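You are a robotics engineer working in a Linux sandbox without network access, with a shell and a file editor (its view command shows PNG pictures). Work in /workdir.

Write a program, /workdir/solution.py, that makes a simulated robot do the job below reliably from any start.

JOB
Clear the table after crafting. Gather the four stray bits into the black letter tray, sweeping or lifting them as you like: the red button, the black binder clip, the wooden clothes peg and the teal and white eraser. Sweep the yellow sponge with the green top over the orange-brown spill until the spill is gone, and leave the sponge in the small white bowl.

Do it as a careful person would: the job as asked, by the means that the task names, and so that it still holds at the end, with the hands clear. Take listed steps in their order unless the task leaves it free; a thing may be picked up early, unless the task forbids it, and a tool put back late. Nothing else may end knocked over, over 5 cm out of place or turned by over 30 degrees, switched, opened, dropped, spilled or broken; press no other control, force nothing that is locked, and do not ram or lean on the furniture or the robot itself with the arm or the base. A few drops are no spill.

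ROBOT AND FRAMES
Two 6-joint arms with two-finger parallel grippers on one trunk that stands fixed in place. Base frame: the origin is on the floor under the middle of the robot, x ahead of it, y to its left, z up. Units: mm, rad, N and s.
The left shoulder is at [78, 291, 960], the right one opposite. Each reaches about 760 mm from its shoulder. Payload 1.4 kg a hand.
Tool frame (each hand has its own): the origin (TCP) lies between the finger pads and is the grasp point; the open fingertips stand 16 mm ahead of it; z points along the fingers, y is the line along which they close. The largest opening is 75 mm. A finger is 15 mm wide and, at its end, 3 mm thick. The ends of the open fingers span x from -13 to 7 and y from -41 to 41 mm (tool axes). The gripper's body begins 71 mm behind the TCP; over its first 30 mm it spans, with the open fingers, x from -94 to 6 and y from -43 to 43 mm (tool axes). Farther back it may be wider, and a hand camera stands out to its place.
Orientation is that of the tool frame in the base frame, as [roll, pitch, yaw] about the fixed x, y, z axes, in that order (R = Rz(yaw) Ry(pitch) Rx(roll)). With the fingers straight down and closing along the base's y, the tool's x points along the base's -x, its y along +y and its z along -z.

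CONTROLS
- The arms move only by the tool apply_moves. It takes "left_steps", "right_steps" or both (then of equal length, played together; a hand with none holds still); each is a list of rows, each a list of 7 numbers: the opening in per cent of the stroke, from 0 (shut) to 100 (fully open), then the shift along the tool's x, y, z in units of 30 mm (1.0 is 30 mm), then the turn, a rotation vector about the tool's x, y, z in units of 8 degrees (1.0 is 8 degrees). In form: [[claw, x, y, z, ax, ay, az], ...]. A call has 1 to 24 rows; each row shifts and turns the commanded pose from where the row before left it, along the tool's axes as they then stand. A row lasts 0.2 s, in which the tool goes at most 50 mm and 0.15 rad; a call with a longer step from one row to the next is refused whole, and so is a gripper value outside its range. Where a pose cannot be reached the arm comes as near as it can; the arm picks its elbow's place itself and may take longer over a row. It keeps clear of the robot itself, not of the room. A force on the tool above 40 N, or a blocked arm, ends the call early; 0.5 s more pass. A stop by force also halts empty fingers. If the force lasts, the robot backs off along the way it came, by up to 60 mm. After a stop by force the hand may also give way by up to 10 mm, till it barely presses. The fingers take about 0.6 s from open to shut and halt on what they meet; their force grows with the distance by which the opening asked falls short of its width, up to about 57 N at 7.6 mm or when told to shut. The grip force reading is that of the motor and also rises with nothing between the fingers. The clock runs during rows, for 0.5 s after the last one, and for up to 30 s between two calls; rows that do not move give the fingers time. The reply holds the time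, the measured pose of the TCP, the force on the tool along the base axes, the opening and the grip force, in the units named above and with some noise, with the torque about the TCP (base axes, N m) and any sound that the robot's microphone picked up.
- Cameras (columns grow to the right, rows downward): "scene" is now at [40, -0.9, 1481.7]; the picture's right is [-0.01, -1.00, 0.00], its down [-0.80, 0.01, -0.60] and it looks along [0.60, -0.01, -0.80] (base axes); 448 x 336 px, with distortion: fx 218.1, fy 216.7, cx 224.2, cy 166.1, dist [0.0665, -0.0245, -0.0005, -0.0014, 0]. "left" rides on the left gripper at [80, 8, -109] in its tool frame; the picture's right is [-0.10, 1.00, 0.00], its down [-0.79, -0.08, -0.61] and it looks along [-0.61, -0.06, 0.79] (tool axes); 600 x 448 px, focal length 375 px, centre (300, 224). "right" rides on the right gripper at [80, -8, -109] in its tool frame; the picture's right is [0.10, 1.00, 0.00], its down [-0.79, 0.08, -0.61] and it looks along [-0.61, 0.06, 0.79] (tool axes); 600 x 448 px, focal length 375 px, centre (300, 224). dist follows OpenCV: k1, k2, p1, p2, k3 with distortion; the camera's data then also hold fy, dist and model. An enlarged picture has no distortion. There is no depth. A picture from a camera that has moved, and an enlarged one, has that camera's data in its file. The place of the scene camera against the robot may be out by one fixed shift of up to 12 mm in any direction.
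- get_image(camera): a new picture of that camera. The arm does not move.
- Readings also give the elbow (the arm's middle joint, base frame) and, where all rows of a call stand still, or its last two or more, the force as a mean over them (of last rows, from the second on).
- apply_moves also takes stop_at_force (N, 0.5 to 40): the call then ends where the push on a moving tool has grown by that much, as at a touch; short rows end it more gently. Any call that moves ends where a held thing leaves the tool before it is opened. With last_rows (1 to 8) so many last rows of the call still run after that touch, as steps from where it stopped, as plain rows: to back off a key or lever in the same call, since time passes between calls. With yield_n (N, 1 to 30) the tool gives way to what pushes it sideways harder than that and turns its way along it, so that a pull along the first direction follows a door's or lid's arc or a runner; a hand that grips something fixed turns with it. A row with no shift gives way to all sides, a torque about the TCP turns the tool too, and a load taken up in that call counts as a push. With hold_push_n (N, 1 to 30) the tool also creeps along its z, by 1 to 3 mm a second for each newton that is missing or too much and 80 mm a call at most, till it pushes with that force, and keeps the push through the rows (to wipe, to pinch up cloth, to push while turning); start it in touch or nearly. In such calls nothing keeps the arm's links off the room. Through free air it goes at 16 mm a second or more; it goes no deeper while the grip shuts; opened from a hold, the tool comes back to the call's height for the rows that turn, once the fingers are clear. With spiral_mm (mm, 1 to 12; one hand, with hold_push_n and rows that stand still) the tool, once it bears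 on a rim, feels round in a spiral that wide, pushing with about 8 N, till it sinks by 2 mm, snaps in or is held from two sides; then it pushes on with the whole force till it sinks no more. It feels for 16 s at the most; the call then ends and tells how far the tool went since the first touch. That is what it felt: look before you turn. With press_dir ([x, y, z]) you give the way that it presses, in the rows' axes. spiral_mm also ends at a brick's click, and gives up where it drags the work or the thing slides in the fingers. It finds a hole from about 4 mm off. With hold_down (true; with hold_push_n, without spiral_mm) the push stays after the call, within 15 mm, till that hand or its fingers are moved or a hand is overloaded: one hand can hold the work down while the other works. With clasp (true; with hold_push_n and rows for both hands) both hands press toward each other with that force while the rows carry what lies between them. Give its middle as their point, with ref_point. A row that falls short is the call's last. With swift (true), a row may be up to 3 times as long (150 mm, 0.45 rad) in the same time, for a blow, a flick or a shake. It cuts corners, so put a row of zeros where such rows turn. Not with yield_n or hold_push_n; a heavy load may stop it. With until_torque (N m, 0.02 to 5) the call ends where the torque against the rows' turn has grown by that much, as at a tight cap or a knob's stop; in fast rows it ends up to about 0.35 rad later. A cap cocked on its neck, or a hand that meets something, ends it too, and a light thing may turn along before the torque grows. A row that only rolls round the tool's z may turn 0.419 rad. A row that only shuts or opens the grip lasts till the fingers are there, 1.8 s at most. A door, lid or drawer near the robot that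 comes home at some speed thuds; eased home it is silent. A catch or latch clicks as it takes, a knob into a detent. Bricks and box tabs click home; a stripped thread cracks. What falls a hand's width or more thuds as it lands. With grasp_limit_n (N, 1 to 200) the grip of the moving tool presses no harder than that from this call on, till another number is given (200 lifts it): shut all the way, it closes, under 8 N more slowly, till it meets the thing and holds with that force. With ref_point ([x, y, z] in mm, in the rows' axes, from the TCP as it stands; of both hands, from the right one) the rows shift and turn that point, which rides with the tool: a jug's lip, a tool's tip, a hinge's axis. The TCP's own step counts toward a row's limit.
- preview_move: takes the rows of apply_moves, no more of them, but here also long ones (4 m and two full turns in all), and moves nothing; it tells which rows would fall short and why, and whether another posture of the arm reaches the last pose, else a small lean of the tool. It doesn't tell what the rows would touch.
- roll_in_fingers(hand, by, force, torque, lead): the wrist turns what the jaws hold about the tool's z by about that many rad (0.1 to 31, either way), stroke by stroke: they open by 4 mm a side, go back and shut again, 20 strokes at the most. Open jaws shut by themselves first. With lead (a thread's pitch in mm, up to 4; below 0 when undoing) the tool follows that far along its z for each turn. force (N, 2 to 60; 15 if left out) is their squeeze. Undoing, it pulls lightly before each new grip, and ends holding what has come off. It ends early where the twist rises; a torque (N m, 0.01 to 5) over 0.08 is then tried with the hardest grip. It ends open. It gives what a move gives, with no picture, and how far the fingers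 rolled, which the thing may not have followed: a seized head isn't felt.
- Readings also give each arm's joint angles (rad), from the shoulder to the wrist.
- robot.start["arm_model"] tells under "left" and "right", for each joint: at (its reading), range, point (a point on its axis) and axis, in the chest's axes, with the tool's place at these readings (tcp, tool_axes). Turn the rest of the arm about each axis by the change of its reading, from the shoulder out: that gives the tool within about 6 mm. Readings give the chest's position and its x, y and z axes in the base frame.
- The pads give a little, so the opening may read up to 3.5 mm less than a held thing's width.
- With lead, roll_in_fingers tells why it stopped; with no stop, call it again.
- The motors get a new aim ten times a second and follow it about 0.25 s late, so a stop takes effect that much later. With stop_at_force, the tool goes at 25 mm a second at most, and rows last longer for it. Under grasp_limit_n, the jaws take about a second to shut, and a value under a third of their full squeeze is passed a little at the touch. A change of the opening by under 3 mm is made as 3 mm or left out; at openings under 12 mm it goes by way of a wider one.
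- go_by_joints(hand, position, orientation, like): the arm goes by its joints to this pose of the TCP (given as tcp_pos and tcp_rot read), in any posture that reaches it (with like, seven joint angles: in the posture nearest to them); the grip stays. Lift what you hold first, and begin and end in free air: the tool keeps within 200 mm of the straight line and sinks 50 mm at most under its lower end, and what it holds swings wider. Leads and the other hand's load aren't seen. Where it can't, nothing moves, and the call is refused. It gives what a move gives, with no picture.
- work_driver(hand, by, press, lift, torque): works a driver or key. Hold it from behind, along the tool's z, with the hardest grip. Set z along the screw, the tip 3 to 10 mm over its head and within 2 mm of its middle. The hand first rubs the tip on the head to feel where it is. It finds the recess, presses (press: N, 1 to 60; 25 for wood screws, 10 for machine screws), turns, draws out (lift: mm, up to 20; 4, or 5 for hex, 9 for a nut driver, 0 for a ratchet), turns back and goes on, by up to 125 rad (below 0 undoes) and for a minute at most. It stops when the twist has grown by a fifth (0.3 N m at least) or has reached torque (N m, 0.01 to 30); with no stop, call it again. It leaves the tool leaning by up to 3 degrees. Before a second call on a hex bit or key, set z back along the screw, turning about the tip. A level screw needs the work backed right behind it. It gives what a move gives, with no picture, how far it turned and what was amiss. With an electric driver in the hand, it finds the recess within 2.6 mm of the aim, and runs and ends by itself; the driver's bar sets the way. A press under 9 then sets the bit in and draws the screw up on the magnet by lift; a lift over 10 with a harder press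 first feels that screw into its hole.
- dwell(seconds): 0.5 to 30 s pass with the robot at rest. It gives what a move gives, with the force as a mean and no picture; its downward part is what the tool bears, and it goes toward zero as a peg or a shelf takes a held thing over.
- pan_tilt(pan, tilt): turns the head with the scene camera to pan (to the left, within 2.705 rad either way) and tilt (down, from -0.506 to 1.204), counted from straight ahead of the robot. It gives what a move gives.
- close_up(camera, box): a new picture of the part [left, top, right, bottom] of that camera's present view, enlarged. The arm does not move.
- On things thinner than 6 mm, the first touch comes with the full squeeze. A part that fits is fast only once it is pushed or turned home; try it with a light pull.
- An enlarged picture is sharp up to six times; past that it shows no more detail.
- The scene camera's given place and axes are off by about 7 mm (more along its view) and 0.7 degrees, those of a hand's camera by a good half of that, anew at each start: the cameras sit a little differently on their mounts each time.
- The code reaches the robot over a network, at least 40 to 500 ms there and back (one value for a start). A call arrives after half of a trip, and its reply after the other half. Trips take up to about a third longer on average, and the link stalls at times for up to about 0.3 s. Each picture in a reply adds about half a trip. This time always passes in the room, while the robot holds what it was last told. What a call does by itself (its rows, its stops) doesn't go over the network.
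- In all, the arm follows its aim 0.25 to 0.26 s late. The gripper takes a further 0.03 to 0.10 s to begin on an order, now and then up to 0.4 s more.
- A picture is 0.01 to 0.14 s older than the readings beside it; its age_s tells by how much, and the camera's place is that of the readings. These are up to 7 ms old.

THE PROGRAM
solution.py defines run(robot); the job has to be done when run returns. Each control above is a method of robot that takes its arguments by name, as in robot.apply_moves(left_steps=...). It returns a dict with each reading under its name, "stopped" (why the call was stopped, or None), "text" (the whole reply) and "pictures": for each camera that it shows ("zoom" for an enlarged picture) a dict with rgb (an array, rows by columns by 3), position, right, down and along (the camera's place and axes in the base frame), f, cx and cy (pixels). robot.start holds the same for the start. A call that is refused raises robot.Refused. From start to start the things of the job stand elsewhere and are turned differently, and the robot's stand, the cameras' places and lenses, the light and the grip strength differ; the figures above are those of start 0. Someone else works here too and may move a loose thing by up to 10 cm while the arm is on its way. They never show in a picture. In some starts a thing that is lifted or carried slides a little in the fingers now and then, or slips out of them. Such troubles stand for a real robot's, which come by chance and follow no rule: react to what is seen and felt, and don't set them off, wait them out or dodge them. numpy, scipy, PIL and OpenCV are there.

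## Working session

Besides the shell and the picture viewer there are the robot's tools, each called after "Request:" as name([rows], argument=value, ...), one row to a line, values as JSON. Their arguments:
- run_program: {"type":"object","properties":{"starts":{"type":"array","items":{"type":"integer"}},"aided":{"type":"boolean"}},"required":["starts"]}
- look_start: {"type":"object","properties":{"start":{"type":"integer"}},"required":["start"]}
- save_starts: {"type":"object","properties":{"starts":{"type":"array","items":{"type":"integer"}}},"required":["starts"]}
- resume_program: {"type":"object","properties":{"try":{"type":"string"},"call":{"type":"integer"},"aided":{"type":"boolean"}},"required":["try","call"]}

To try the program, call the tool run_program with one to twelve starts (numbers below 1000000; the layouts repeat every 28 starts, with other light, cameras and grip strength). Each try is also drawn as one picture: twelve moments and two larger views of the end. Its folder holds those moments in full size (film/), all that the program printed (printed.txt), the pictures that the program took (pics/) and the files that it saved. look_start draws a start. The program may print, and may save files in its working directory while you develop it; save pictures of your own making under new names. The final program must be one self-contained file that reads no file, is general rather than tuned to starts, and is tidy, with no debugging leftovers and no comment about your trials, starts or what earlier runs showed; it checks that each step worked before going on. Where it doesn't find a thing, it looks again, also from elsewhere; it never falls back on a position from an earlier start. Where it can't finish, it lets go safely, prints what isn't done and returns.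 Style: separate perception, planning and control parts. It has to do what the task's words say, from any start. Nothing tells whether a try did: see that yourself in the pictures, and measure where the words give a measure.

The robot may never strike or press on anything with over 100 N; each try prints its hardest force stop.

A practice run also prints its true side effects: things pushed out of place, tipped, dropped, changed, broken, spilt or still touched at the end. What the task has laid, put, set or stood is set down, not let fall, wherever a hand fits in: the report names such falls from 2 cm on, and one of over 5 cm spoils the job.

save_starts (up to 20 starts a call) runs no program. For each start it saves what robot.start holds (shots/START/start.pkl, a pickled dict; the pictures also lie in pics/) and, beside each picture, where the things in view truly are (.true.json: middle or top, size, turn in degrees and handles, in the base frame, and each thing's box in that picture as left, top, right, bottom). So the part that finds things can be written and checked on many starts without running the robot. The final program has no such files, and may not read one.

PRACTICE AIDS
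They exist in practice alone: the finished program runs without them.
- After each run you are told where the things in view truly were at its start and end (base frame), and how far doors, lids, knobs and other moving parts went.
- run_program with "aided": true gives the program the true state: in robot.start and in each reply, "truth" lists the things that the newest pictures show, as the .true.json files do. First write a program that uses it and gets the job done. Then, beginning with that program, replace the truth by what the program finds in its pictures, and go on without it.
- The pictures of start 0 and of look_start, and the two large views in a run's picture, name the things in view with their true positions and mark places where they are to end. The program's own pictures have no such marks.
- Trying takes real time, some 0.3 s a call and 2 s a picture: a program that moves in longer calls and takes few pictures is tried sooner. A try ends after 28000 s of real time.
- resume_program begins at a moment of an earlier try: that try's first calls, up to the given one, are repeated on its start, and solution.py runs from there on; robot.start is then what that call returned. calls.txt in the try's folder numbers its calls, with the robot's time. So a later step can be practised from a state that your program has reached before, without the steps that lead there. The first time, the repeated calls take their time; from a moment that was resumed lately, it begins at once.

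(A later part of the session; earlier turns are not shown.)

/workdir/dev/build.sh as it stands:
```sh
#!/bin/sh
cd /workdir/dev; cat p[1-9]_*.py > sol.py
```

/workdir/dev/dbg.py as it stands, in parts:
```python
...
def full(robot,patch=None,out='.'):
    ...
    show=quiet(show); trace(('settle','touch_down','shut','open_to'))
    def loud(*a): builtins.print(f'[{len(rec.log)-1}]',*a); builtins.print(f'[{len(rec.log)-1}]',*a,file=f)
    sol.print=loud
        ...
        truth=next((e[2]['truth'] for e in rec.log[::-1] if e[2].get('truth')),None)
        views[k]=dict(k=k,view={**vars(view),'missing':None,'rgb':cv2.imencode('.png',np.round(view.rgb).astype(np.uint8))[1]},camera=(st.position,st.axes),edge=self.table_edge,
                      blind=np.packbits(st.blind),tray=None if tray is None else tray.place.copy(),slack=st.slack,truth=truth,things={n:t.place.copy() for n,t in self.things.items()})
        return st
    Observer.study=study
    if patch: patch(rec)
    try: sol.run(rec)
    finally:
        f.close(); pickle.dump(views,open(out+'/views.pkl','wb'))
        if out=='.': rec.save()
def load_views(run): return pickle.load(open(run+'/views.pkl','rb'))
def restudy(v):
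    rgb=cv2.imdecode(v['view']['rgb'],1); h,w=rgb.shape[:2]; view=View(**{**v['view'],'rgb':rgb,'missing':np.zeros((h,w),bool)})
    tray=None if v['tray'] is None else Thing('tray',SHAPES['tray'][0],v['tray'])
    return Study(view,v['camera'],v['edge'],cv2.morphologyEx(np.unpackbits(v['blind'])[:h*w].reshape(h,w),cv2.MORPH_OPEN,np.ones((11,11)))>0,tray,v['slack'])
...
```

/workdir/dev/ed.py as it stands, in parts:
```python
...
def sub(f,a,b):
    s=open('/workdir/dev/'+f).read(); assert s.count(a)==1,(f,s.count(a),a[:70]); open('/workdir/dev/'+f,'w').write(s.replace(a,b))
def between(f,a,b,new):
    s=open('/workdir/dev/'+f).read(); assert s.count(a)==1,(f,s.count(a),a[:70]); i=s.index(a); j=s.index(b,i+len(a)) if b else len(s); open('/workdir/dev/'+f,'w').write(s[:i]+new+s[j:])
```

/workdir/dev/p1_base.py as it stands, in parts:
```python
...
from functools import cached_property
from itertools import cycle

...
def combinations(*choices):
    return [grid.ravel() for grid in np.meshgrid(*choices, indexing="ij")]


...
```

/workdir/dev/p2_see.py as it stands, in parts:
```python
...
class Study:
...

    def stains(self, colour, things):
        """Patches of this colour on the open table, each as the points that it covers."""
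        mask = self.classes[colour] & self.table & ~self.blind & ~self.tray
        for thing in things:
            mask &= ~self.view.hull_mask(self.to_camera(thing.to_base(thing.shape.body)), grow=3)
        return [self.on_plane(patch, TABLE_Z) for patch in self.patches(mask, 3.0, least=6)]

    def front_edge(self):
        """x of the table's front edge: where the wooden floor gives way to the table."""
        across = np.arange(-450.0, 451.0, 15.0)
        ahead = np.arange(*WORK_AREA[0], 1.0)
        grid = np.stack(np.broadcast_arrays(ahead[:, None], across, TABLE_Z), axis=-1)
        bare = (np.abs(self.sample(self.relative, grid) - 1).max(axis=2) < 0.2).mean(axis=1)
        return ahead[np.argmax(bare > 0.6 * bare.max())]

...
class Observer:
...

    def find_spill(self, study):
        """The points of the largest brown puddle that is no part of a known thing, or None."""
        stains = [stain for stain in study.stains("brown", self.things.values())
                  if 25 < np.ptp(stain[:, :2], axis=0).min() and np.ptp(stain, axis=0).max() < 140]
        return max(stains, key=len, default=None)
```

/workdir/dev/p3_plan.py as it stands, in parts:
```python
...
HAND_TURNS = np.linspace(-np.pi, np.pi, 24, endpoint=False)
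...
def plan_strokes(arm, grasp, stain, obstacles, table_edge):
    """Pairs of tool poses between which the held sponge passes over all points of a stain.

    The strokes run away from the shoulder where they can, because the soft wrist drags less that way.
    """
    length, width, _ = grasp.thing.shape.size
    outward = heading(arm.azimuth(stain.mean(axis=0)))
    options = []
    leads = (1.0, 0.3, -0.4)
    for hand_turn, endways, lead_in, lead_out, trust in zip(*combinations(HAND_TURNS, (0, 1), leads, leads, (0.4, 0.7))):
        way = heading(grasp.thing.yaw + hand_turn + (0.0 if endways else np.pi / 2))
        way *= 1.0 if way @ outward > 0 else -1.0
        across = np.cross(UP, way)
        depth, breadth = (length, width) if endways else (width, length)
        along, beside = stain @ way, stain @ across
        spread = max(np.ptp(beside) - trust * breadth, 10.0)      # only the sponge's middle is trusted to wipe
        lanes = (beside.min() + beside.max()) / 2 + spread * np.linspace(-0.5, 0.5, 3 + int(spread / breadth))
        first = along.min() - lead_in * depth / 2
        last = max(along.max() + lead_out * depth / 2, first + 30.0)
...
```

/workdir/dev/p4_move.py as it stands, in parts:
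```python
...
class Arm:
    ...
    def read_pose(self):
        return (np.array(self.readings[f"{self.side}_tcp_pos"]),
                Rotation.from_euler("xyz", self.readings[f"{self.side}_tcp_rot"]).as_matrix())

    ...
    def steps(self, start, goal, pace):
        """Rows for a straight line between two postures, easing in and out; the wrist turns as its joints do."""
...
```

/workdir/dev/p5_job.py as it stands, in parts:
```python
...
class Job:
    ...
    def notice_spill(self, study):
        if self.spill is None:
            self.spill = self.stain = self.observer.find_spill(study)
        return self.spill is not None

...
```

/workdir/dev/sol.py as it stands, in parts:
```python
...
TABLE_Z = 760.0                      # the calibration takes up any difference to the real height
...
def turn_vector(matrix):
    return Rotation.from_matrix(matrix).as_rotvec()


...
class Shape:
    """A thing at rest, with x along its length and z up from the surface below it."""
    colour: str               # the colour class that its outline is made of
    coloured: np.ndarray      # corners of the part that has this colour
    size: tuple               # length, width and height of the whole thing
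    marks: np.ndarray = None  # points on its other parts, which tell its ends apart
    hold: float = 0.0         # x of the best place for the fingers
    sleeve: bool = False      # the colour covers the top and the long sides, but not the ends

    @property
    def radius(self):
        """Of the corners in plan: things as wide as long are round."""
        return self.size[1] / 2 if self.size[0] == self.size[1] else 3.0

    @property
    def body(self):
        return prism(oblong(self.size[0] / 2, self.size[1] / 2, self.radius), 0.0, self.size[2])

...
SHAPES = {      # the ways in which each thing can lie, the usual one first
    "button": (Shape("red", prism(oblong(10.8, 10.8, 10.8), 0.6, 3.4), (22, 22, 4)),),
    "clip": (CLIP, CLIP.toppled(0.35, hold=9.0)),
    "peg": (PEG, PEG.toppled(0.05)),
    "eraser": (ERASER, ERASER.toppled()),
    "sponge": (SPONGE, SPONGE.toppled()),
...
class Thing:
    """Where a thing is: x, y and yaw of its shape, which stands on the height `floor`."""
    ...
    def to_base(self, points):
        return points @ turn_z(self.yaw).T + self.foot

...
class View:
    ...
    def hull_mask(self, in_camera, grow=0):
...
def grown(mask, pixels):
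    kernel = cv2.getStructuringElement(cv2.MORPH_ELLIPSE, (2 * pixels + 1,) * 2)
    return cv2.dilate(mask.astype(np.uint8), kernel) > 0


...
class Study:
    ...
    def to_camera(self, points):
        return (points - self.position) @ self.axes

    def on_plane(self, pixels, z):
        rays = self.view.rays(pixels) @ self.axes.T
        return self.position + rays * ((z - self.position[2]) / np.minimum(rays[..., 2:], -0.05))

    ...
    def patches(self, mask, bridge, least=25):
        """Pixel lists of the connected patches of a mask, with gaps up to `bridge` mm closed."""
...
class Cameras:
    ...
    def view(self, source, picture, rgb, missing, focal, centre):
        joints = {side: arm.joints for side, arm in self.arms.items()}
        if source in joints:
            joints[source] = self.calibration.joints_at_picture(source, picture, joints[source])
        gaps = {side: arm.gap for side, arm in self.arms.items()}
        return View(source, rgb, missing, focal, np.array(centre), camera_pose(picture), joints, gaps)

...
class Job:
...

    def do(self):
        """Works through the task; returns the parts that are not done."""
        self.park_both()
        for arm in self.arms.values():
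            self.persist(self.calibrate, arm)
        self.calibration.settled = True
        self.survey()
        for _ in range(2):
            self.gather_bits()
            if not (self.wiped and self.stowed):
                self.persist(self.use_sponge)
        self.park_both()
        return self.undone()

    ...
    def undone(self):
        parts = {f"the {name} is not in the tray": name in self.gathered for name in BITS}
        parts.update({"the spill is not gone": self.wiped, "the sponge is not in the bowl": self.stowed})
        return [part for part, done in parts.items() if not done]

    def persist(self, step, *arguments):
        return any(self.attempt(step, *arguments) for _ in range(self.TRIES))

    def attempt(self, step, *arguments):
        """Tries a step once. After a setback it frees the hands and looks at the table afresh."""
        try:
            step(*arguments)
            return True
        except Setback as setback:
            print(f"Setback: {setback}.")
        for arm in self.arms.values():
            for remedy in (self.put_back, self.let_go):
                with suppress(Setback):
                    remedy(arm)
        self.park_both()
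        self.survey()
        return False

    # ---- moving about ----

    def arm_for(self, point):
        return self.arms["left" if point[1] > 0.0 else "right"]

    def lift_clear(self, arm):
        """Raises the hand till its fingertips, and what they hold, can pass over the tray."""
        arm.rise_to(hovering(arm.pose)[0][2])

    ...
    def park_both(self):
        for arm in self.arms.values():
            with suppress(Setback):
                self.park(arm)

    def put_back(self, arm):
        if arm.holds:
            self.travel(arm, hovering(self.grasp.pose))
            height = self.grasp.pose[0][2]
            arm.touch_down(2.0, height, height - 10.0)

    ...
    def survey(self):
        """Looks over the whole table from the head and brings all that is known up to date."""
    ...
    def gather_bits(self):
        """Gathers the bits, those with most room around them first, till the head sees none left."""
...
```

```bash
cd /workdir/dev; ls ../runs | tr '\n' ' '; echo; cat t_r7.py; cat ed.py; cat ../shots/7/pics/*scene.true.json 2>/dev/null | head -c 3000; ls ../shots/7 ../shots/7/pics
```

```text
002_start1 004_start0 005_start0 005_start14 005_start17 006_start8 007_start0 007_start1 007_start13 007_start3 007_start4 007_start5 007_start6 007_start7 008_start0 009_start0 010_start1 011_start1 012_start1 013_start1 014_start13 014_start4 015_start13 015_start4 016_start13 017_start1 017_start3 018_start20 018_start24 018_start26 019_start12 019_start18 019_start26 020_start18 020_start19 020_start2 020_start26 021_start10 021_start9 022_start9 023_start9 024_start23 024_start8 025_start1 025_start11 025_start13 025_start3 025_start4 025_start5 025_start6 025_start8 026_start0 026_start14 026_start15 026_start16 026_start17 026_start21 026_start22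 026_start7 
from dbg import *
r=Replay('../runs/026_start7'); job=Job(r)
old=sol.plan_strokes
def ps(*a):
    pickle.dump(a,open('ps.pkl','wb')); s=old(*a); print('strokes',s is not None,len(a[2]),a[2].min(0),a[2].max(0),a[4],[(o.name,o.place) for o in a[3]]); return s
sol.plan_strokes=ps
try: job.do()
except EndOfLog as e: print('end',e)
"""sub(file, old, new): exact, unique replacement"""
def sub(f,a,b):
    s=open('/workdir/dev/'+f).read(); assert s.count(a)==1,(f,s.count(a),a[:70]); open('/workdir/dev/'+f,'w').write(s.replace(a,b))
def between(f,a,b,new):
    s=open('/workdir/dev/'+f).read(); assert s.count(a)==1,(f,s.count(a),a[:70]); i=s.index(a); j=s.index(b,i+len(a)) if b else len(s); open('/workdir/dev/'+f,'w').write(s[:i]+new+s[j:])
{"time_s": 0.0, "things": [{"name": "button", "centre": [451.0, 211.0, 762.0], "size": [22.0, 21.0, 4.0], "yaw": 39.0, "tilt": 0, "foot_top_z": [760.0, 764.0]}, {"name": "letter tray", "centre": [520.0, 71.0, 792.0], "size": [220.0, 300.0, 65.0], "yaw": 89.0, "tilt": 0, "foot_top_z": [760.0, 825.0], "box": [180, 140, 242, 209]}, {"name": "binder clip", "centre": [570.0, 256.0, 772.0], "size": [35.0, 13.0, 25.0], "yaw": 10.0, "tilt": 0, "foot_top_z": [760.0, 785.0]}, {"name": "clothes peg", "centre": [513.0, 353.0, 765.0], "size": [72.0, 8.0, 10.0], "yaw": -106.0, "tilt": 0, "foot_top_z": [760.0, 770.0], "box": [141, 170, 158, 176]}, {"name": "eraser", "centre": [433.0, 257.0, 766.0], "size": [62.0, 22.0, 12.0], "yaw": 131.0, "tilt": 0, "foot_top_z": [760.0, 772.0], "box": [159, 184, 176, 197]}, {"name": "sponge", "centre": [451.0, -369.0, 776.0], "corners": [[501.0, -390.0, 763.0], [451.0, -315.0, 777.0], [401.0, -348.0, 763.0], [451.0, -423.0, 763.0]], "top_z": 792.0, "box": [308, 181, 340, 207]}, {"name": "small bowl", "centre":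 [608.0, -346.0, 783.0], "size": [110.0, 107.0, 46.0], "yaw": 151.0, "tilt": 0, "foot_top_z": [760.0, 806.0], "box": [299, 154, 323, 171]}, {"name": "clothes peg jaw", "centre": [520.0, 346.0, 765.0], "moves": "turns", "axis": [0.0, 0.0, 1.0], "pivot": [518.0, 354.0, 765.0], "now": -0.0, "shut_open": [0.0, 22.0], "box": [144, 168, 159, 175]}]}../shots/7:
pics
start.pkl

../shots/7/pics:
000_left.json
000_left.png
000_left.true.json
000_right.json
000_right.png
000_right.true.json
000_scene.json
000_scene.png
000_scene.true.json
```

```bash
cd /workdir/dev; cat > t_spill.py <<'E'
from dbg import *
import glob,os
rows=[]
for run in sorted(glob.glob('../runs/0[12]*')):
    if not os.path.exists(run+'/views.pkl'): continue
    V=load_views(run)
    ks=[k for k in V if V[k]['view']['source']=='scene']
    if not ks: continue
    v=V[ks[0]]; st=restudy(v)
    things=[Thing(n,SHAPES[n][0],p) for n,p in V[ks[min(1,len(ks)-1)]]['things'].items()]
    tray=v['tray']
    mask=st.classes['brown']&st.table&~st.blind&~st.tray
    for t in things: mask&=~st.view.hull_mask(st.to_camera(t.to_base(t.shape.body)),grow=3)
    for patch in st.patches(mask,3.0,least=6):
        pts=st.on_plane(patch,TABLE_Z); ext=np.ptp(pts[:,:2],axis=0)
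        if ext.min()<20: continue
        rel=st.relative[patch[:,1],patch[:,0]]
        m=np.zeros(mask.shape,bool); m[patch[:,1],patch[:,0]]=1
        ring=grown(m,8)&~grown(m,4)
        col=st.relative[ring]; li=col.mean(1)
        bare=np.mean((np.ptp(col,axis=1)<0.13)&(li>0.55)&(li<1.25))
        hull=cv2.contourArea(cv2.convexHull(patch.astype(np.int32)))
        (_,sides,_)=cv2.minAreaRect(pts[:,:2].astype(np.float32))
        print(run[8:],pts.mean(0)[:2].round(),np.round(sides),len(patch),'rgb',np.median(rel,0).round(2).tolist(),'sd %.3f'%rel.mean(1).std(),'bare %.2f'%bare,'fill %.2f'%(len(patch)/hull),'offtable %.2f'%np.mean(~st.table[ring]))
E
python t_spill.py 2>&1 | sed 's/0000000[0-9]*//g; s/9999999[0-9]*/9/g' | cut -c1-190
```

```text
017_start1 [728. 433.] [106. 155.] 4269 rgb [1.3899999856948853, 1.1699999570846558, 0.8500000238418579] sd 0.124 bare 1.00 fill 0.99 offtable 0.04
017_start1 [ 765. -481.] [15. 35.] 133 rgb [1.1299999952316284, 0.6899999976158142, 0.3799999952316284] sd 0.218 bare 0.20 fill 1.15 offtable 0.02
017_start1 [700. 567.] [ 44. 107.] 559 rgb [0.9700000286102295, 0.7599999904632568, 0.5199999809265137] sd 0.181 bare 0.82 fill 0.59 offtable 0.13
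017_start1 [ 463. -257.] [65. 51.] 1213 rgb [1.1100000143051147, 0.8399999737739563, 0.5899999737739563] sd 0.018 bare 1.00 fill 1.03 offtable 0.00
017_start3 [702. 482.] [103. 155.] 4346 rgb [1.399999976158142, 1.1799999475479126, 0.8500000238418579] sd 0.136 bare 1.00 fill 1.00 offtable 0.00
017_start3 [ 442. -197.] [54. 72.] 1411 rgb [1.159999966621399, 0.8199999928474426, 0.5299999713897705] sd 0.020 bare 1.00 fill 1.00 offtable 0.00
018_start20 [729. 458.] [104. 152.] 4097 rgb [1.399999976158142, 1.1799999475479126, 0.8500000238418579] sd 0.130 bare 1.00 fill 1.00 offtable 0.07
018_start20 [ 768. -444.] [15. 33.] 125 rgb [1.100000023841858, 0.6899999976158142, 0.3799999952316284] sd 0.199 bare 0.23 fill 1.16 offtable 0.02
018_start20 [708. 584.] [ 22. 105.] 450 rgb [0.9700000286102295, 0.75, 0.5199999809265137] sd 0.184 bare 0.82 fill 0.84 offtable 0.34
018_start20 [ 723. -386.] [16. 24.] 84 rgb [0.949999988079071, 0.6299999952316284, 0.36000001430511475] sd 0.176 bare 0.34 fill 1.11 offtable 0.00
018_start20 [ 467. -219.] [55. 73.] 1353 rgb [1.159999966621399, 0.8299999833106995, 0.5400000214576721] sd 0.020 bare 1.00 fill 1.01 offtable 0.00
018_start24 [726. 427.] [104. 155.] 4227 rgb [1.399999976158142, 1.1799999475479126, 0.8600000143051147] sd 0.127 bare 1.00 fill 1.01 offtable 0.00
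018_start24 [700. 563.] [ 48. 105.] 576 rgb [0.9800000190734863, 0.7599999904632568, 0.5299999713897705] sd 0.177 bare 0.83 fill 0.59 offtable 0.13
018_start24 [ 456. -256.] [51. 63.] 1193 rgb [1.1100000143051147, 0.8199999928474426, 0.5799999833106995] sd 0.015 bare 1.00 fill 1.03 offtable 0.00
018_start26 [672. 430.] [104. 154.] 4597 rgb [1.4199999570846558, 1.190000057220459, 0.8600000143051147] sd 0.128 bare 1.00 fill 1.00 offtable 0.00
018_start26 [ 700. -469.] [16. 33.] 146 rgb [1.0499999523162842, 0.6399999856948853, 0.36000001430511475] sd 0.204 bare 0.19 fill 1.14 offtable 0.00
018_start26 [646. 564.] [ 47. 105.] 621 rgb [0.9700000286102295, 0.7699999809265137, 0.5299999713897705] sd 0.185 bare 0.82 fill 0.57 offtable 0.13
018_start26 [ 408. -251.] [55. 72.] 1520 rgb [1.159999966621399, 0.8199999928474426, 0.5299999713897705] sd 0.020 bare 1.00 fill 1.00 offtable 0.00
019_start12 [688. 508.] [101. 151.] 4197 rgb [1.409999966621399, 1.1799999475479126, 0.8500000238418579] sd 0.128 bare 1.00 fill 1.00 offtable 0.00
019_start12 [ 432. -165.] [55. 73.] 1423 rgb [1.1699999570846558, 0.8199999928474426, 0.5299999713897705] sd 0.022 bare 1.00 fill 1.00 offtable 0.00
019_start18 [663. 514.] [102. 154.] 4312 rgb [1.3700000047683716, 1.159999966621399, 0.8399999737739563] sd 0.123 bare 1.00 fill 0.97 offtable 0.08
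019_start18 [ 395. -161.] [53. 72.] 1511 rgb [1.1699999570846558, 0.8299999833106995, 0.5400000214576721] sd 0.021 bare 1.00 fill 1.00 offtable 0.00
019_start26 [672. 430.] [104. 154.] 4586 rgb [1.409999966621399, 1.190000057220459, 0.8600000143051147] sd 0.129 bare 1.00 fill 1.00 offtable 0.00
019_start26 [645. 564.] [ 47. 105.] 617 rgb [0.9700000286102295, 0.7699999809265137, 0.5299999713897705] sd 0.191 bare 0.82 fill 0.58 offtable 0.13
019_start26 [ 408. -251.] [54. 72.] 1501 rgb [1.159999966621399, 0.8199999928474426, 0.5299999713897705] sd 0.022 bare 1.00 fill 1.00 offtable 0.00
020_start18 [663. 514.] [102. 154.] 4312 rgb [1.3700000047683716, 1.159999966621399, 0.8399999737739563] sd 0.123 bare 1.00 fill 0.97 offtable 0.08
020_start18 [ 395. -161.] [53. 72.] 1511 rgb [1.1699999570846558, 0.8299999833106995, 0.5400000214576721] sd 0.021 bare 1.00 fill 1.00 offtable 0.00
020_start19 [718. 464.] [102. 153.] 3949 rgb [1.3799999952316284, 1.1699999570846558, 0.8600000143051147] sd 0.122 bare 1.00 fill 0.97 offtable 0.00
020_start19 [ 453. -211.] [54. 71.] 1343 rgb [1.149999976158142, 0.8399999737739563, 0.550000011920929] sd 0.018 bare 1.00 fill 1.00 offtable 0.00
020_start2 [737. 461.] [103. 152.] 4010 rgb [1.3899999856948853, 1.1699999570846558, 0.8500000238418579] sd 0.127 bare 1.00 fill 1.00 offtable 0.10
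020_start2 [722. 587.] [ 19. 104.] 424 rgb [0.9599999785423279, 0.75, 0.5199999809265137] sd 0.170 bare 0.82 fill 0.87 offtable 0.41
020_start2 [ 464. -209.] [49. 63.] 1149 rgb [1.1100000143051147, 0.8199999928474426, 0.5799999833106995] sd 0.013 bare 1.00 fill 1.03 offtable 0.00
020_start26 [672. 430.] [104. 154.] 4587 rgb [1.409999966621399, 1.190000057220459, 0.8600000143051147] sd 0.129 bare 1.00 fill 1.00 offtable 0.00
020_start26 [645. 564.] [ 47. 105.] 617 rgb [0.9700000286102295, 0.7699999809265137, 0.5299999713897705] sd 0.191 bare 0.82 fill 0.58 offtable 0.13
020_start26 [ 408. -251.] [54. 72.] 1503 rgb [1.159999966621399, 0.8199999928474426, 0.5299999713897705] sd 0.022 bare 1.00 fill 1.01 offtable 0.00
021_start10 [702. 473.] [101. 154.] 3996 rgb [1.3700000047683716, 1.159999966621399, 0.8399999737739563] sd 0.128 bare 1.00 fill 0.97 offtable 0.00
021_start10 [ 434. -201.] [63. 50.] 1186 rgb [1.1100000143051147, 0.8299999833106995, 0.5799999833106995] sd 0.014 bare 1.00 fill 1.03 offtable 0.00
021_start9 [719. 527.] [104. 150.] 3996 rgb [1.3799999952316284, 1.159999966621399, 0.8600000143051147] sd 0.123 bare 0.96 fill 0.99 offtable 0.21
021_start9 [ 460. -159.] [55. 73.] 1399 rgb [1.1699999570846558, 0.8399999737739563, 0.550000011920929] sd 0.015 bare 1.00 fill 1.01 offtable 0.00
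023_start9 [719. 527.] [104. 150.] 3997 rgb [1.3799999952316284, 1.159999966621399, 0.8500000238418579] sd 0.123 bare 0.96 fill 0.99 offtable 0.22
023_start9 [ 460. -159.] [55. 73.] 1398 rgb [1.1699999570846558, 0.8399999737739563, 0.550000011920929] sd 0.015 bare 1.00 fill 1.01 offtable 0.00
024_start23 [713. 519.] [101. 153.] 4096 rgb [1.3799999952316284, 1.159999966621399, 0.8399999737739563] sd 0.130 bare 1.00 fill 1.01 offtable 0.18
024_start23 [ 452. -155.] [54. 71.] 1327 rgb [1.1699999570846558, 0.8299999833106995, 0.5400000214576721] sd 0.020 bare 1.00 fill 1.00 offtable 0.00
024_start8 [644. 473.] [101. 151.] 4545 rgb [1.409999966621399, 1.190000057220459, 0.8600000143051147] sd 0.128 bare 1.00 fill 0.99 offtable 0.00
024_start8 [ 394. -202.] [50. 64.] 1352 rgb [1.1200000047683716, 0.8199999928474426, 0.5799999833106995] sd 0.013 bare 1.00 fill 1.03 offtable 0.00
025_start1 [728. 433.] [106. 155.] 4250 rgb [1.3899999856948853, 1.1699999570846558, 0.8600000143051147] sd 0.123 bare 1.00 fill 0.99 offtable 0.04
025_start1 [ 765. -481.] [15. 34.] 130 rgb [1.1299999952316284, 0.6700000166893005, 0.3799999952316284] sd 0.216 bare 0.20 fill 1.15 offtable 0.02
025_start1 [700. 567.] [ 44. 107.] 559 rgb [0.9599999785423279, 0.7599999904632568, 0.5199999809265137] sd 0.182 bare 0.82 fill 0.59 offtable 0.13
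025_start1 [ 463. -258.] [65. 51.] 1209 rgb [1.1100000143051147, 0.8399999737739563, 0.5899999737739563] sd 0.018 bare 1.00 fill 1.03 offtable 0.00
025_start11 [719. 422.] [102. 151.] 3991 rgb [1.399999976158142, 1.1799999475479126, 0.8600000143051147] sd 0.123 bare 1.00 fill 0.98 offtable 0.00
025_start11 [689. 557.] [ 58. 104.] 575 rgb [0.9800000190734863, 0.7799999713897705, 0.5400000214576721] sd 0.178 bare 0.83 fill 0.51 offtable 0.12
025_start11 [ 461. -254.] [54. 71.] 1313 rgb [1.159999966621399, 0.8399999737739563, 0.5600000023841858] sd 0.017 bare 1.00 fill 1.00 offtable 0.00
025_start13 [758. 473.] [153.  80.] 3039 rgb [1.3899999856948853, 1.1699999570846558, 0.8500000238418579] sd 0.149 bare 1.00 fill 1.02 offtable 0.04
025_start13 [ 504. -197.] [54. 72.] 1213 rgb [1.149999976158142, 0.8299999833106995, 0.5400000214576721] sd 0.017 bare 1.00 fill 1.00 offtable 0.00
025_start3 [702. 482.] [103. 155.] 4346 rgb [1.399999976158142, 1.1799999475479126, 0.8500000238418579] sd 0.136 bare 1.00 fill 1.00 offtable 0.00
025_start3 [ 442. -197.] [54. 72.] 1411 rgb [1.159999966621399, 0.8199999928474426, 0.5299999713897705] sd 0.020 bare 1.00 fill 1.00 offtable 0.00
025_start4 [754. 499.] [ 93. 149.] 3319 rgb [1.3899999856948853, 1.1699999570846558, 0.8600000143051147] sd 0.127 bare 1.00 fill 1.01 offtable 0.02
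025_start4 [ 497. -167.] [54. 72.] 1215 rgb [1.159999966621399, 0.8500000238418579, 0.5600000023841858] sd 0.014 bare 1.00 fill 1.00 offtable 0.00
025_start5 [713. 418.] [105. 152.] 4251 rgb [1.4199999570846558, 1.190000057220459, 0.8500000238418579] sd 0.137 bare 1.00 fill 1.00 offtable 0.00
025_start5 [682. 554.] [ 62. 106.] 631 rgb [0.9700000286102295, 0.7699999809265137, 0.5299999713897705] sd 0.193 bare 0.81 fill 0.51 offtable 0.12
025_start5 [ 708. -430.] [17. 27.] 94 rgb [0.9300000071525574, 0.5899999737739563, 0.3400000035762787] sd 0.195 bare 0.43 fill 1.03 offtable 0.00
025_start5 [ 452. -264.] [55. 74.] 1406 rgb [1.1699999570846558, 0.8199999928474426, 0.5400000214576721] sd 0.022 bare 1.00 fill 1.00 offtable 0.00
025_start6 [728. 490.] [106. 158.] 4320 rgb [1.3899999856948853, 1.1699999570846558, 0.8399999737739563] sd 0.122 bare 1.00 fill 1.00 offtable 0.00
025_start6 [ 692. -360.] [17. 24.] 86 rgb [0.949999988079071, 0.6200000047683716, 0.36000001430511475] sd 0.184 bare 0.36 fill 1.01 offtable 0.00
025_start6 [ 444. -195.] [54. 72.] 1394 rgb [1.159999966621399, 0.8199999928474426, 0.5400000214576721] sd 0.019 bare 1.00 fill 1.01 offtable 0.00
025_start8 [644. 474.] [101. 151.] 4529 rgb [1.409999966621399, 1.190000057220459, 0.8600000143051147] sd 0.130 bare 1.00 fill 0.99 offtable 0.00
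025_start8 [ 394. -202.] [64. 51.] 1359 rgb [1.1200000047683716, 0.8199999928474426, 0.5799999833106995] sd 0.014 bare 0.99 fill 1.02 offtable 0.00
026_start0 [726. 489.] [105. 156.] 4210 rgb [1.3799999952316284, 1.159999966621399, 0.8500000238418579] sd 0.134 bare 1.00 fill 0.99 offtable 0.01
026_start0 [ 459. -204.] [55. 74.] 1402 rgb [1.159999966621399, 0.8399999737739563, 0.550000011920929] sd 0.020 bare 1.00 fill 1.00 offtable 0.00
026_start14 [681. 490.] [105. 156.] 4512 rgb [1.3899999856948853, 1.1799999475479126, 0.8500000238418579] sd 0.127 bare 1.00 fill 0.99 offtable 0.00
026_start14 [ 410. -194.] [55. 72.] 1516 rgb [1.1699999570846558, 0.8299999833106995, 0.5400000214576721] sd 0.022 bare 1.00 fill 1.00 offtable 0.00
026_start15 [710. 462.] [102. 151.] 4021 rgb [1.3899999856948853, 1.1699999570846558, 0.8600000143051147] sd 0.129 bare 1.00 fill 0.98 offtable 0.00
026_start15 [693. 588.] [ 18. 103.] 438 rgb [0.9300000071525574, 0.7200000286102295, 0.5] sd 0.186 bare 0.80 fill 0.89 offtable 0.43
026_start15 [ 448. -216.] [52. 64.] 1223 rgb [1.1100000143051147, 0.8299999833106995, 0.5899999737739563] sd 0.014 bare 1.00 fill 1.02 offtable 0.00
026_start16 [661. 478.] [103. 155.] 4499 rgb [1.3899999856948853, 1.1799999475479126, 0.8500000238418579] sd 0.127 bare 1.00 fill 0.98 offtable 0.00
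026_start16 [ 398. -201.] [55. 72.] 1505 rgb [1.149999976158142, 0.8199999928474426, 0.5299999713897705] sd 0.020 bare 1.00 fill 0.99 offtable 0.00
026_start17 [747. 524.] [102. 156.] 3962 rgb [1.3600000143051147, 1.149999976158142, 0.8399999737739563] sd 0.121 bare 1.00 fill 0.99 offtable 0.28
026_start17 [ 462. -160.] [51. 64.] 1200 rgb [1.1100000143051147, 0.8299999833106995, 0.5799999833106995] sd 0.014 bare 1.00 fill 1.03 offtable 0.00
026_start21 [690. 422.] [106. 156.] 4558 rgb [1.399999976158142, 1.1799999475479126, 0.8500000238418579] sd 0.119 bare 1.00 fill 1.00 offtable 0.00
026_start21 [662. 559.] [ 55. 107.] 638 rgb [0.9800000190734863, 0.7799999713897705, 0.5400000214576721] sd 0.177 bare 0.84 fill 0.54 offtable 0.12
026_start21 [ 709. -484.] [16. 35.] 148 rgb [1.090000033378601, 0.6700000166893005, 0.38999998569488525] sd 0.229 bare 0.20 fill 1.12 offtable 0.00
026_start21 [ 665. -427.] [17. 26.] 95 rgb [0.9100000262260437, 0.6000000238418579, 0.36000001430511475] sd 0.186 bare 0.36 fill 0.95 offtable 0.00
026_start21 [ 415. -260.] [53. 63.] 1297 rgb [1.1200000047683716, 0.8299999833106995, 0.5799999833106995] sd 0.014 bare 0.99 fill 1.02 offtable 0.00
026_start22 [713. 461.] [101. 150.] 4097 rgb [1.409999966621399, 1.1799999475479126, 0.8500000238418579] sd 0.126 bare 1.00 fill 1.01 offtable 0.00
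026_start22 [693. 585.] [ 20. 101.] 448 rgb [0.9599999785423279, 0.75, 0.5099999904632568] sd 0.177 bare 0.81 fill 0.85 offtable 0.36
026_start22 [ 455. -207.] [50. 64.] 1202 rgb [1.1200000047683716, 0.8199999928474426, 0.5699999928474426] sd 0.014 bare 1.00 fill 1.03 offtable 0.00
026_start7 [756. 536.] [ 84. 130.] 2736 rgb [1.3899999856948853, 1.159999966621399, 0.8399999737739563] sd 0.146 bare 0.75 fill 1.02 offtable 0.28
026_start7 [ 503. -141.] [55. 72.] 1274 rgb [1.1699999570846558, 0.8299999833106995, 0.550000011920929] sd 0.020 bare 1.00 fill 1.00 offtable 0.00
```

```bash
cd /workdir/dev; python - <<'E'
from ed import *
between('p2_see.py','    def stains(self, colour, things):','    def front_edge(self):','''    def find_spill(self, things):
        """The points of the largest brown puddle on the open table, or None. Unlike wood, it is evenly dim."""
        mask = self.classes["brown"] & self.table & ~self.blind & ~self.tray
        for thing in things:
            mask &= ~self.view.hull_mask(self.to_camera(thing.to_base(thing.shape.body)), grow=3)
        puddles = []
        for patch in self.patches(mask, 3.0):
            points, light = self.on_plane(patch, TABLE_Z), self.light[patch[:, 1], patch[:, 0]]
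            sides = np.ptp(points[:, :2], axis=0)
            if 25.0 < sides.min() and sides.max() < 140.0 and np.median(light) < 1.0 and light.std() < 0.09:
                puddles.append(points)
        return max(puddles, key=len, default=None)

''')
between('p2_see.py','''
    def find_spill(self, study):''',None,'')
sub('p5_job.py','self.observer.find_spill(study)','study.find_spill(self.things.values())')
E
sh build.sh; tail -8 p2_see.py
cat > t_spill.py <<'E'
from dbg import *
import glob,os
bad=0;n=0
for run in sorted(glob.glob('../runs/0[12]*')):
    if not os.path.exists(run+'/views.pkl'): continue
    V=load_views(run)
    ks=[k for k in V if V[k]['view']['source']=='scene']
    if not ks: continue
    v=V[ks[0]]; st=restudy(v)
    things=[Thing(n,SHAPES[n][0],p) for n,p in V[ks[min(1,len(ks)-1)]]['things'].items()]
    s=st.find_spill(things); n+=1
    d=None if s is None else (s.mean(0)[:2]-v['tray'][:2]).round()
    if s is None or np.linalg.norm(d-(-35,-190))>25: print(run,d); bad+=1
    # hand views: anything found must be the spill
    for k in V:
        if V[k]['view']['source']=='scene' or k>90: continue
        s2=restudy(V[k]).find_spill([Thing(n,SHAPES[n][0],p) for n,p in V[k]['things'].items()])
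        if s2 is not None and np.linalg.norm(s2.mean(0)-s.mean(0))>40: print('  hand',run,k,s2.mean(0),len(s2),np.ptp(s2,axis=0))
print(n,bad)
E
python t_spill.py
```

```text
                self.things[name] = sighting.thing

    def follow(self, study, name):
        """Follows the tray or the bowl by its edges; false if it is not near its last place."""
        thing = study.follow(self.things[name]) if name in self.things else None
        if thing is not None:
            self.things[name] = thing
        return thing is not None
  hand ../runs/019_start18 21 [504.9 267.  760. ] 70 [33.  36.2  0. ]
  hand ../runs/020_start18 21 [504.7 266.7 760. ] 72 [32.8 35.3  0. ]
../runs/020_start2 [ -49. -226.]
../runs/021_start9 [ -52. -217.]
../runs/023_start9 [ -52. -217.]
  hand ../runs/023_start9 47 [720.1 566.8 760. ] 175 [45.3 76.2  0. ]
../runs/025_start11 [   3. -234.]
../runs/025_start5 [ -68. -237.]
../runs/026_start15 [ -16. -229.]
  hand ../runs/026_start15 80 [ 462.5 -179.   760. ] 3508 [35.  61.1  0. ]
  hand ../runs/026_start16 9 [479.  298.9 760. ] 260 [61.9 31.5  0. ]
../runs/026_start17 [ -71. -191.]
../runs/026_start21 [ -79. -206.]
../runs/026_start22 [ -45. -233.]
../runs/026_start7 [ -21. -226.]
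33 10
```

```bash
cd /workdir/dev; cat t_short.py; python t_short.py 026 2>&1 | cut -c1-260 | head -40
```

```text
import pickle,glob,re,sys,numpy as np
J=[]
for run in sorted(r for a in sys.argv[1:] for r in glob.glob('../runs/'+a+'*')):
    try: L=pickle.load(open(run+'/log.pkl','rb'))
    except Exception: continue
    seen=set()
    for i,e in enumerate(L):
        r=e[2]
        if e[0]!='apply_moves': continue
        s='left' if 'left_steps' in e[1] else 'right'
        J.append(r[s+'_joint angles'])
        for l in r['text'].split('\n'):
            if 'out of reach' in l:
                key=(s,tuple(np.round(r[s+'_joint angles'],1)))
                if key not in seen: print(run[8:],i,s,r[s+'_joint angles'],l[l.index('(row'):][:110])
                seen.add(key)
J=np.array(J); print(J.min(0),J.max(0)); print(np.percentile(J,[1,99],axis=0))
026_start17 133 left [0.555, 1.155, 0.0, 0.421, 1.553, 1.623, -1.292] (row 11: joint 4 at its end (1 is at the shoulder); short by 4.0 mm and 0.105 rad)
026_start17 134 left [0.555, 1.152, 0.0, 0.461, 1.52, 1.623, -1.26] (row 1: joint 4 at its end (1 is at the shoulder); short by 7.0 mm and 0.105 rad)
026_start17 135 left [0.536, 1.168, 0.0, 0.422, 1.534, 1.623, -1.138] (row 6: joint 4 at its end (1 is at the shoulder); short by 2.0 mm and 0.07 rad)
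026_start17 137 left [0.522, 1.185, 0.0, 0.375, 1.548, 1.625, -1.028] (row 5: joint 4 at its end (1 is at the shoulder); short by 3.0 mm and 0.052 rad)
026_start17 139 left [0.489, 1.203, 0.0, 0.365, 1.531, 1.625, -0.784] (row 7: joint 4 at its end (1 is at the shoulder); short by 4.0 mm and 0.087 rad)
026_start17 140 left [0.487, 1.203, 0.0, 0.372, 1.52, 1.625, -0.731] (row 1: joint 4 at its end (1 is at the shoulder); short by 5.0 mm and 0.052 rad)
026_start17 141 left [0.459, 1.213, 0.0, 0.363, 1.517, 1.627, -0.588] (row 6: joint 4 at its end (1 is at the shoulder); short by 4.0 mm and 0.07 rad)
026_start17 142 left [0.459, 1.222, 0.0, 0.33, 1.532, 1.625, -0.552] (row 1: joint 4 at its end (1 is at the shoulder); short by 3.0 mm and 0.035 rad)
026_start22 85 left [0.169, 1.098, 0.0, 0.55, 1.529, 1.56, 0.492] (row 10: joint 4 at its end (1 is at the shoulder); short by 4.0 mm and 0.052 rad)
026_start22 86 left [0.169, 1.112, 0.0, 0.536, 1.529, 1.559, 0.452] (row 1: joint 4 at its end (1 is at the shoulder); short by 3.0 mm and 0.035 rad)
[-1.077 -0.079  0.     0.311  0.272  0.965 -1.979] [0.77  1.227 0.    2.246 1.553 2.14  1.995]
[[-1.019    0.19772  0.       0.59954  0.421    0.972   -1.974  ]
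 [ 0.754    1.15164  0.       2.215    1.46174  1.84964  1.937  ]]
```

```bash
cd /workdir/dev; python - <<'E'
from dbg import *
ims=[]
for run in ('026_start7','025_start8','026_start21'):
    V=load_views('../runs/'+run); k=min(V); im=cv2.imdecode(V[k]['view']['rgb'],1)[...,::-1]
    ims.append(cv2.resize(im,(1300,int(im.shape[0]*1300/im.shape[1]))))
cv2.imwrite('v.png',np.vstack(ims))
E
```

```text
(no output)
```

View /workdir/dev/v.png

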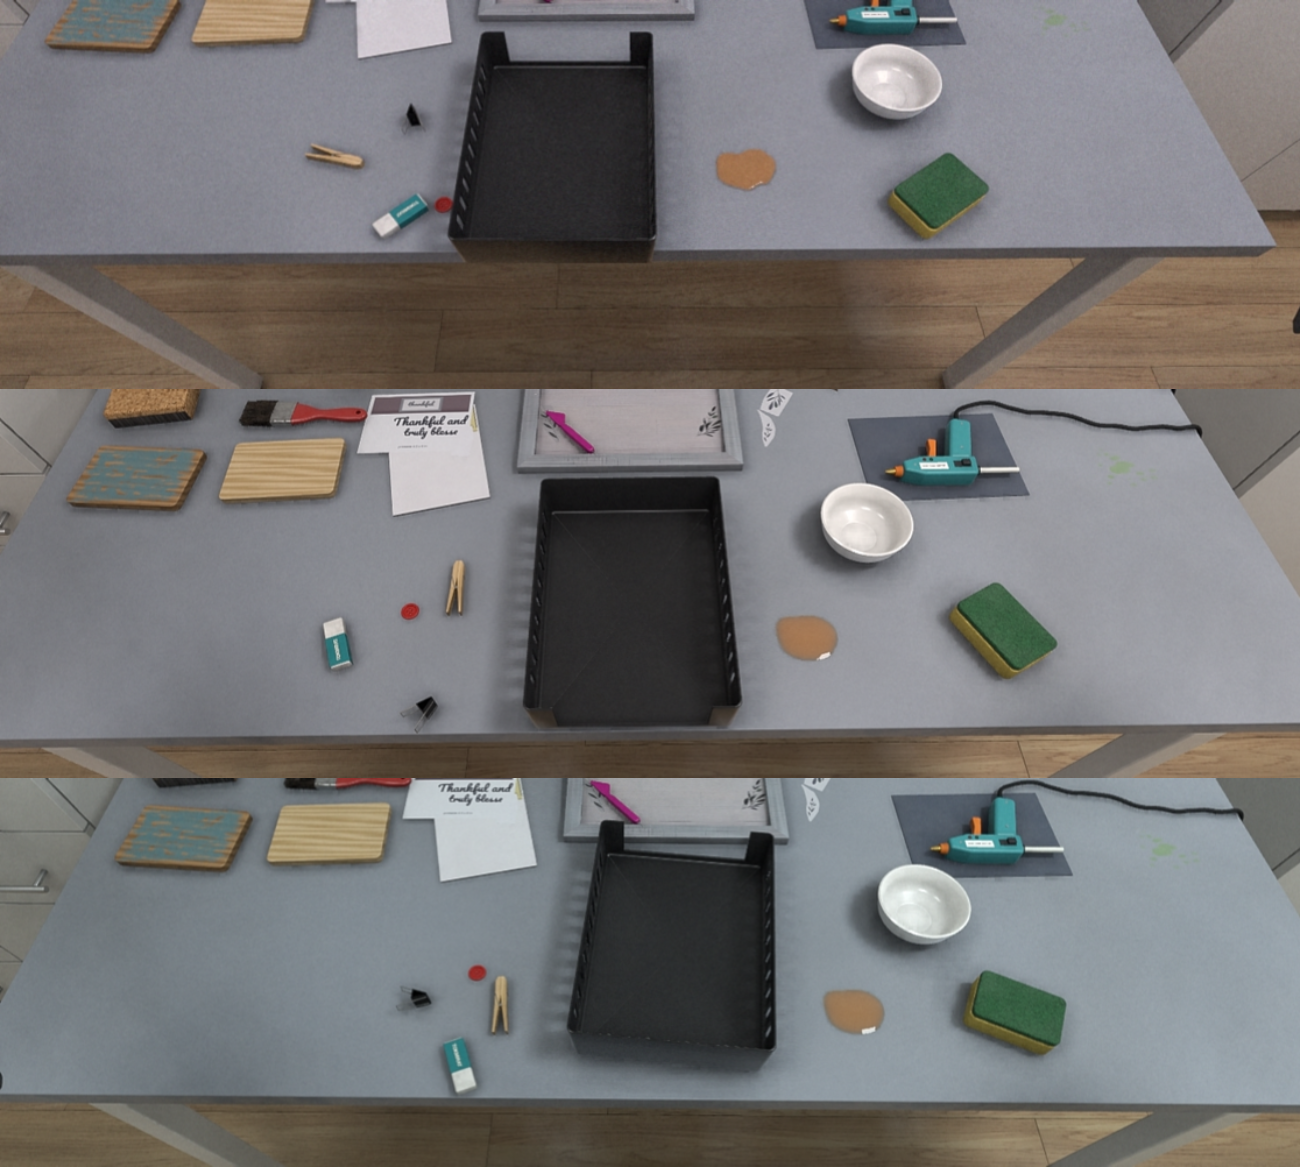

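```bash
cd /workdir/dev; python - <<'E'
from ed import *
between('p4_move.py','    def steps(self, start, goal, pace):','            turns = turn_vector(','''    def steps(self, start, goal, pace):
        """Rows that follow the joints' own way between two postures, easing in and out, but never sag."""
        for count in range(1, 200):
            shares = (1 - np.cos(np.linspace(0, np.pi, count + 1))) / 2
            positions, rotations = self.kinematics.read_pose(start + np.outer(shares, goal - start))
            positions[:, 2] = np.maximum(positions[:, 2], np.interp(shares, (0, 1), positions[[0, -1], 2]))
            shifts = np.einsum("nij,ni->nj", rotations[:-1], np.diff(positions, axis=0))
''')
between('p2_see.py','''            sides = np.ptp(points[:, :2], axis=0)
''','''                puddles.append(points)''','''            (_, sides, _) = cv2.minAreaRect(points[:, :2].astype(np.float32))
            solid = len(patch) > 0.7 * cv2.contourArea(cv2.convexHull(patch.astype(np.int32)))
            if solid and 25.0 < min(sides) and max(sides) < 140.0 and np.median(light) < 1.0 and light.std() < 0.09:
''')
E
sh build.sh; python t_spill.py | grep -v '^\.\./runs'; cat ev.py; cat ../solution.py
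```

```text
  hand ../runs/023_start9 47 [720.1 566.8 760. ] 175 [45.3 76.2  0. ]
  hand ../runs/026_start15 80 [ 462.5 -179.   760. ] 3508 [35.  61.1  0. ]
33 10
"""ev.py RUNPREFIX... : last true places (aided runs)"""
from dbg import *
import glob,os
for run in [r for a in sys.argv[1:] for r in sorted(glob.glob('../runs/'+a+'*'))]:
    L=pickle.load(open(run+'/log.pkl','rb')); last={}; first={}
    for e in L:
        for t in e[2].get('truth') or []: last[t['name']]=t; first.setdefault(t['name'],t)
    t=last['letter tray']; tray=Thing('tray',SHAPES['tray'][0],np.r_[t['centre'][:2],np.radians(t['yaw']+90)])
    o=[f"{n}:{-tray.beside(np.array(last[TRUE_NAMES[n]]['centre'])):.0f}" for n in BITS]
    d=lambda n: np.linalg.norm(np.subtract(last[n]['centre'],first[n]['centre']))
    s=np.subtract(last['sponge']['centre'],last['small bowl']['centre'])
    tr=open(run+'/trace.txt').read().split('\n')
    print(run[8:],'inside',*o,f"tray moved {d('letter tray'):.0f} bowl {d('small bowl'):.0f} sponge",s,'left',[l.split()[1] for l in tr if l.startswith('      left')])
import sys; sys.path.insert(0,'/workdir/dev')
import dbg
def run(robot): dbg.full(robot)
```

```bash
cd /workdir/dev; python - <<'E'
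from ed import *
between('p2_see.py','''        puddles = []
''','''        return max(puddles''','''        puddles, border = [], grown(self.blind | ~self.table, 2)
        for patch in self.patches(mask, 3.0):
            points, pixels = self.on_plane(patch, TABLE_Z), (patch[:, 1], patch[:, 0])
            (_, sides, _) = cv2.minAreaRect(points[:, :2].astype(np.float32))
            whole = len(patch) > 0.7 * cv2.contourArea(cv2.convexHull(patch)) and not border[pixels].any()
            even = np.median(self.light[pixels]) < 1.0 and self.light[pixels].std() < 0.09
            if whole and even and 25.0 < min(sides) and max(sides) < 140.0:
                puddles.append(points)
''')
sub('p2_see.py','cv2.convexHull(patch))','cv2.convexHull(np.int32(patch)))')
between('p5_job.py','    def do(self):','    @property','''    def do(self):
        self.park_both()
        for arm in self.arms.values():
            self.persist(self.calibrate, arm)
        self.calibration.settled = True
        self.survey()
        for _ in range(2):
            self.gather_bits()
            if not (self.wiped and self.stowed):
                self.persist(self.use_sponge)

''')
between('p5_job.py','    def attempt(self, step, *arguments):','    # ---- moving about','''    def attempt(self, step, *arguments):
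        """Tries a step once. After a setback, foreseen or not, it frees the hands and looks at the table afresh."""
        try:
            step(*arguments)
            return True
        except Exception as setback:
            print(f"Setback: {setback}.")
        self.free_hands()
        self.survey()
        return False

''')
sub('p5_job.py','''    def put_back(self, arm):''','''    def free_hands(self):
        for arm in self.arms.values():
            for remedy in (self.put_back, self.let_go):
                with suppress(Setback):
                    remedy(arm)
        self.park_both()

    def put_back(self, arm):''')
between('p5_job.py','def run(robot):',None,'''def run(robot):
    job = Job(robot)
    try:
        job.do()
    except Exception as trouble:
        print(f"Giving up: {trouble}.")
    job.free_hands()
    for part in job.undone():
        print(f"Not done: {part}.")
''')
sub('dbg.py','''    def loud(*a): builtins.print(f'[{len(rec.log)-1}]',*a);''','''    import traceback
    def loud(*a):
        if sys.exc_info()[0] not in (None,Setback): builtins.print(traceback.format_exc())
        builtins.print(f'[{len(rec.log)-1}]',*a);''')
E
sh build.sh; python t_spill.py | grep -v '^\.\./runs.*\[ *-\?[0-9]'; awk 'length>120' sol.py
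```

```text
33 10
    for hand_turn, endways, lead_in, lead_out, trust in zip(*combinations(HAND_TURNS, (0, 1), leads, leads, (0.4, 0.7))):
```

```bash
cd /workdir/dev; python - <<'E'
from ed import *
sub('p3_plan.py','''    options = []
    leads = (1.0, 0.3, -0.4)
    for hand_turn, endways, lead_in, lead_out, trust in zip(*combinations(HAND_TURNS, (0, 1), leads, leads, (0.4, 0.7))):
''','''    options, leads = [], (1.0, 0.3, -0.4)
    for hand_turn, endways, lead_in, lead_out, trust in product(HAND_TURNS, (0, 1), leads, leads, (0.4, 0.7)):
''')
sub('p1_base.py','from itertools import cycle','from itertools import cycle, product')
E
sh build.sh
```

```text
(no output)
```

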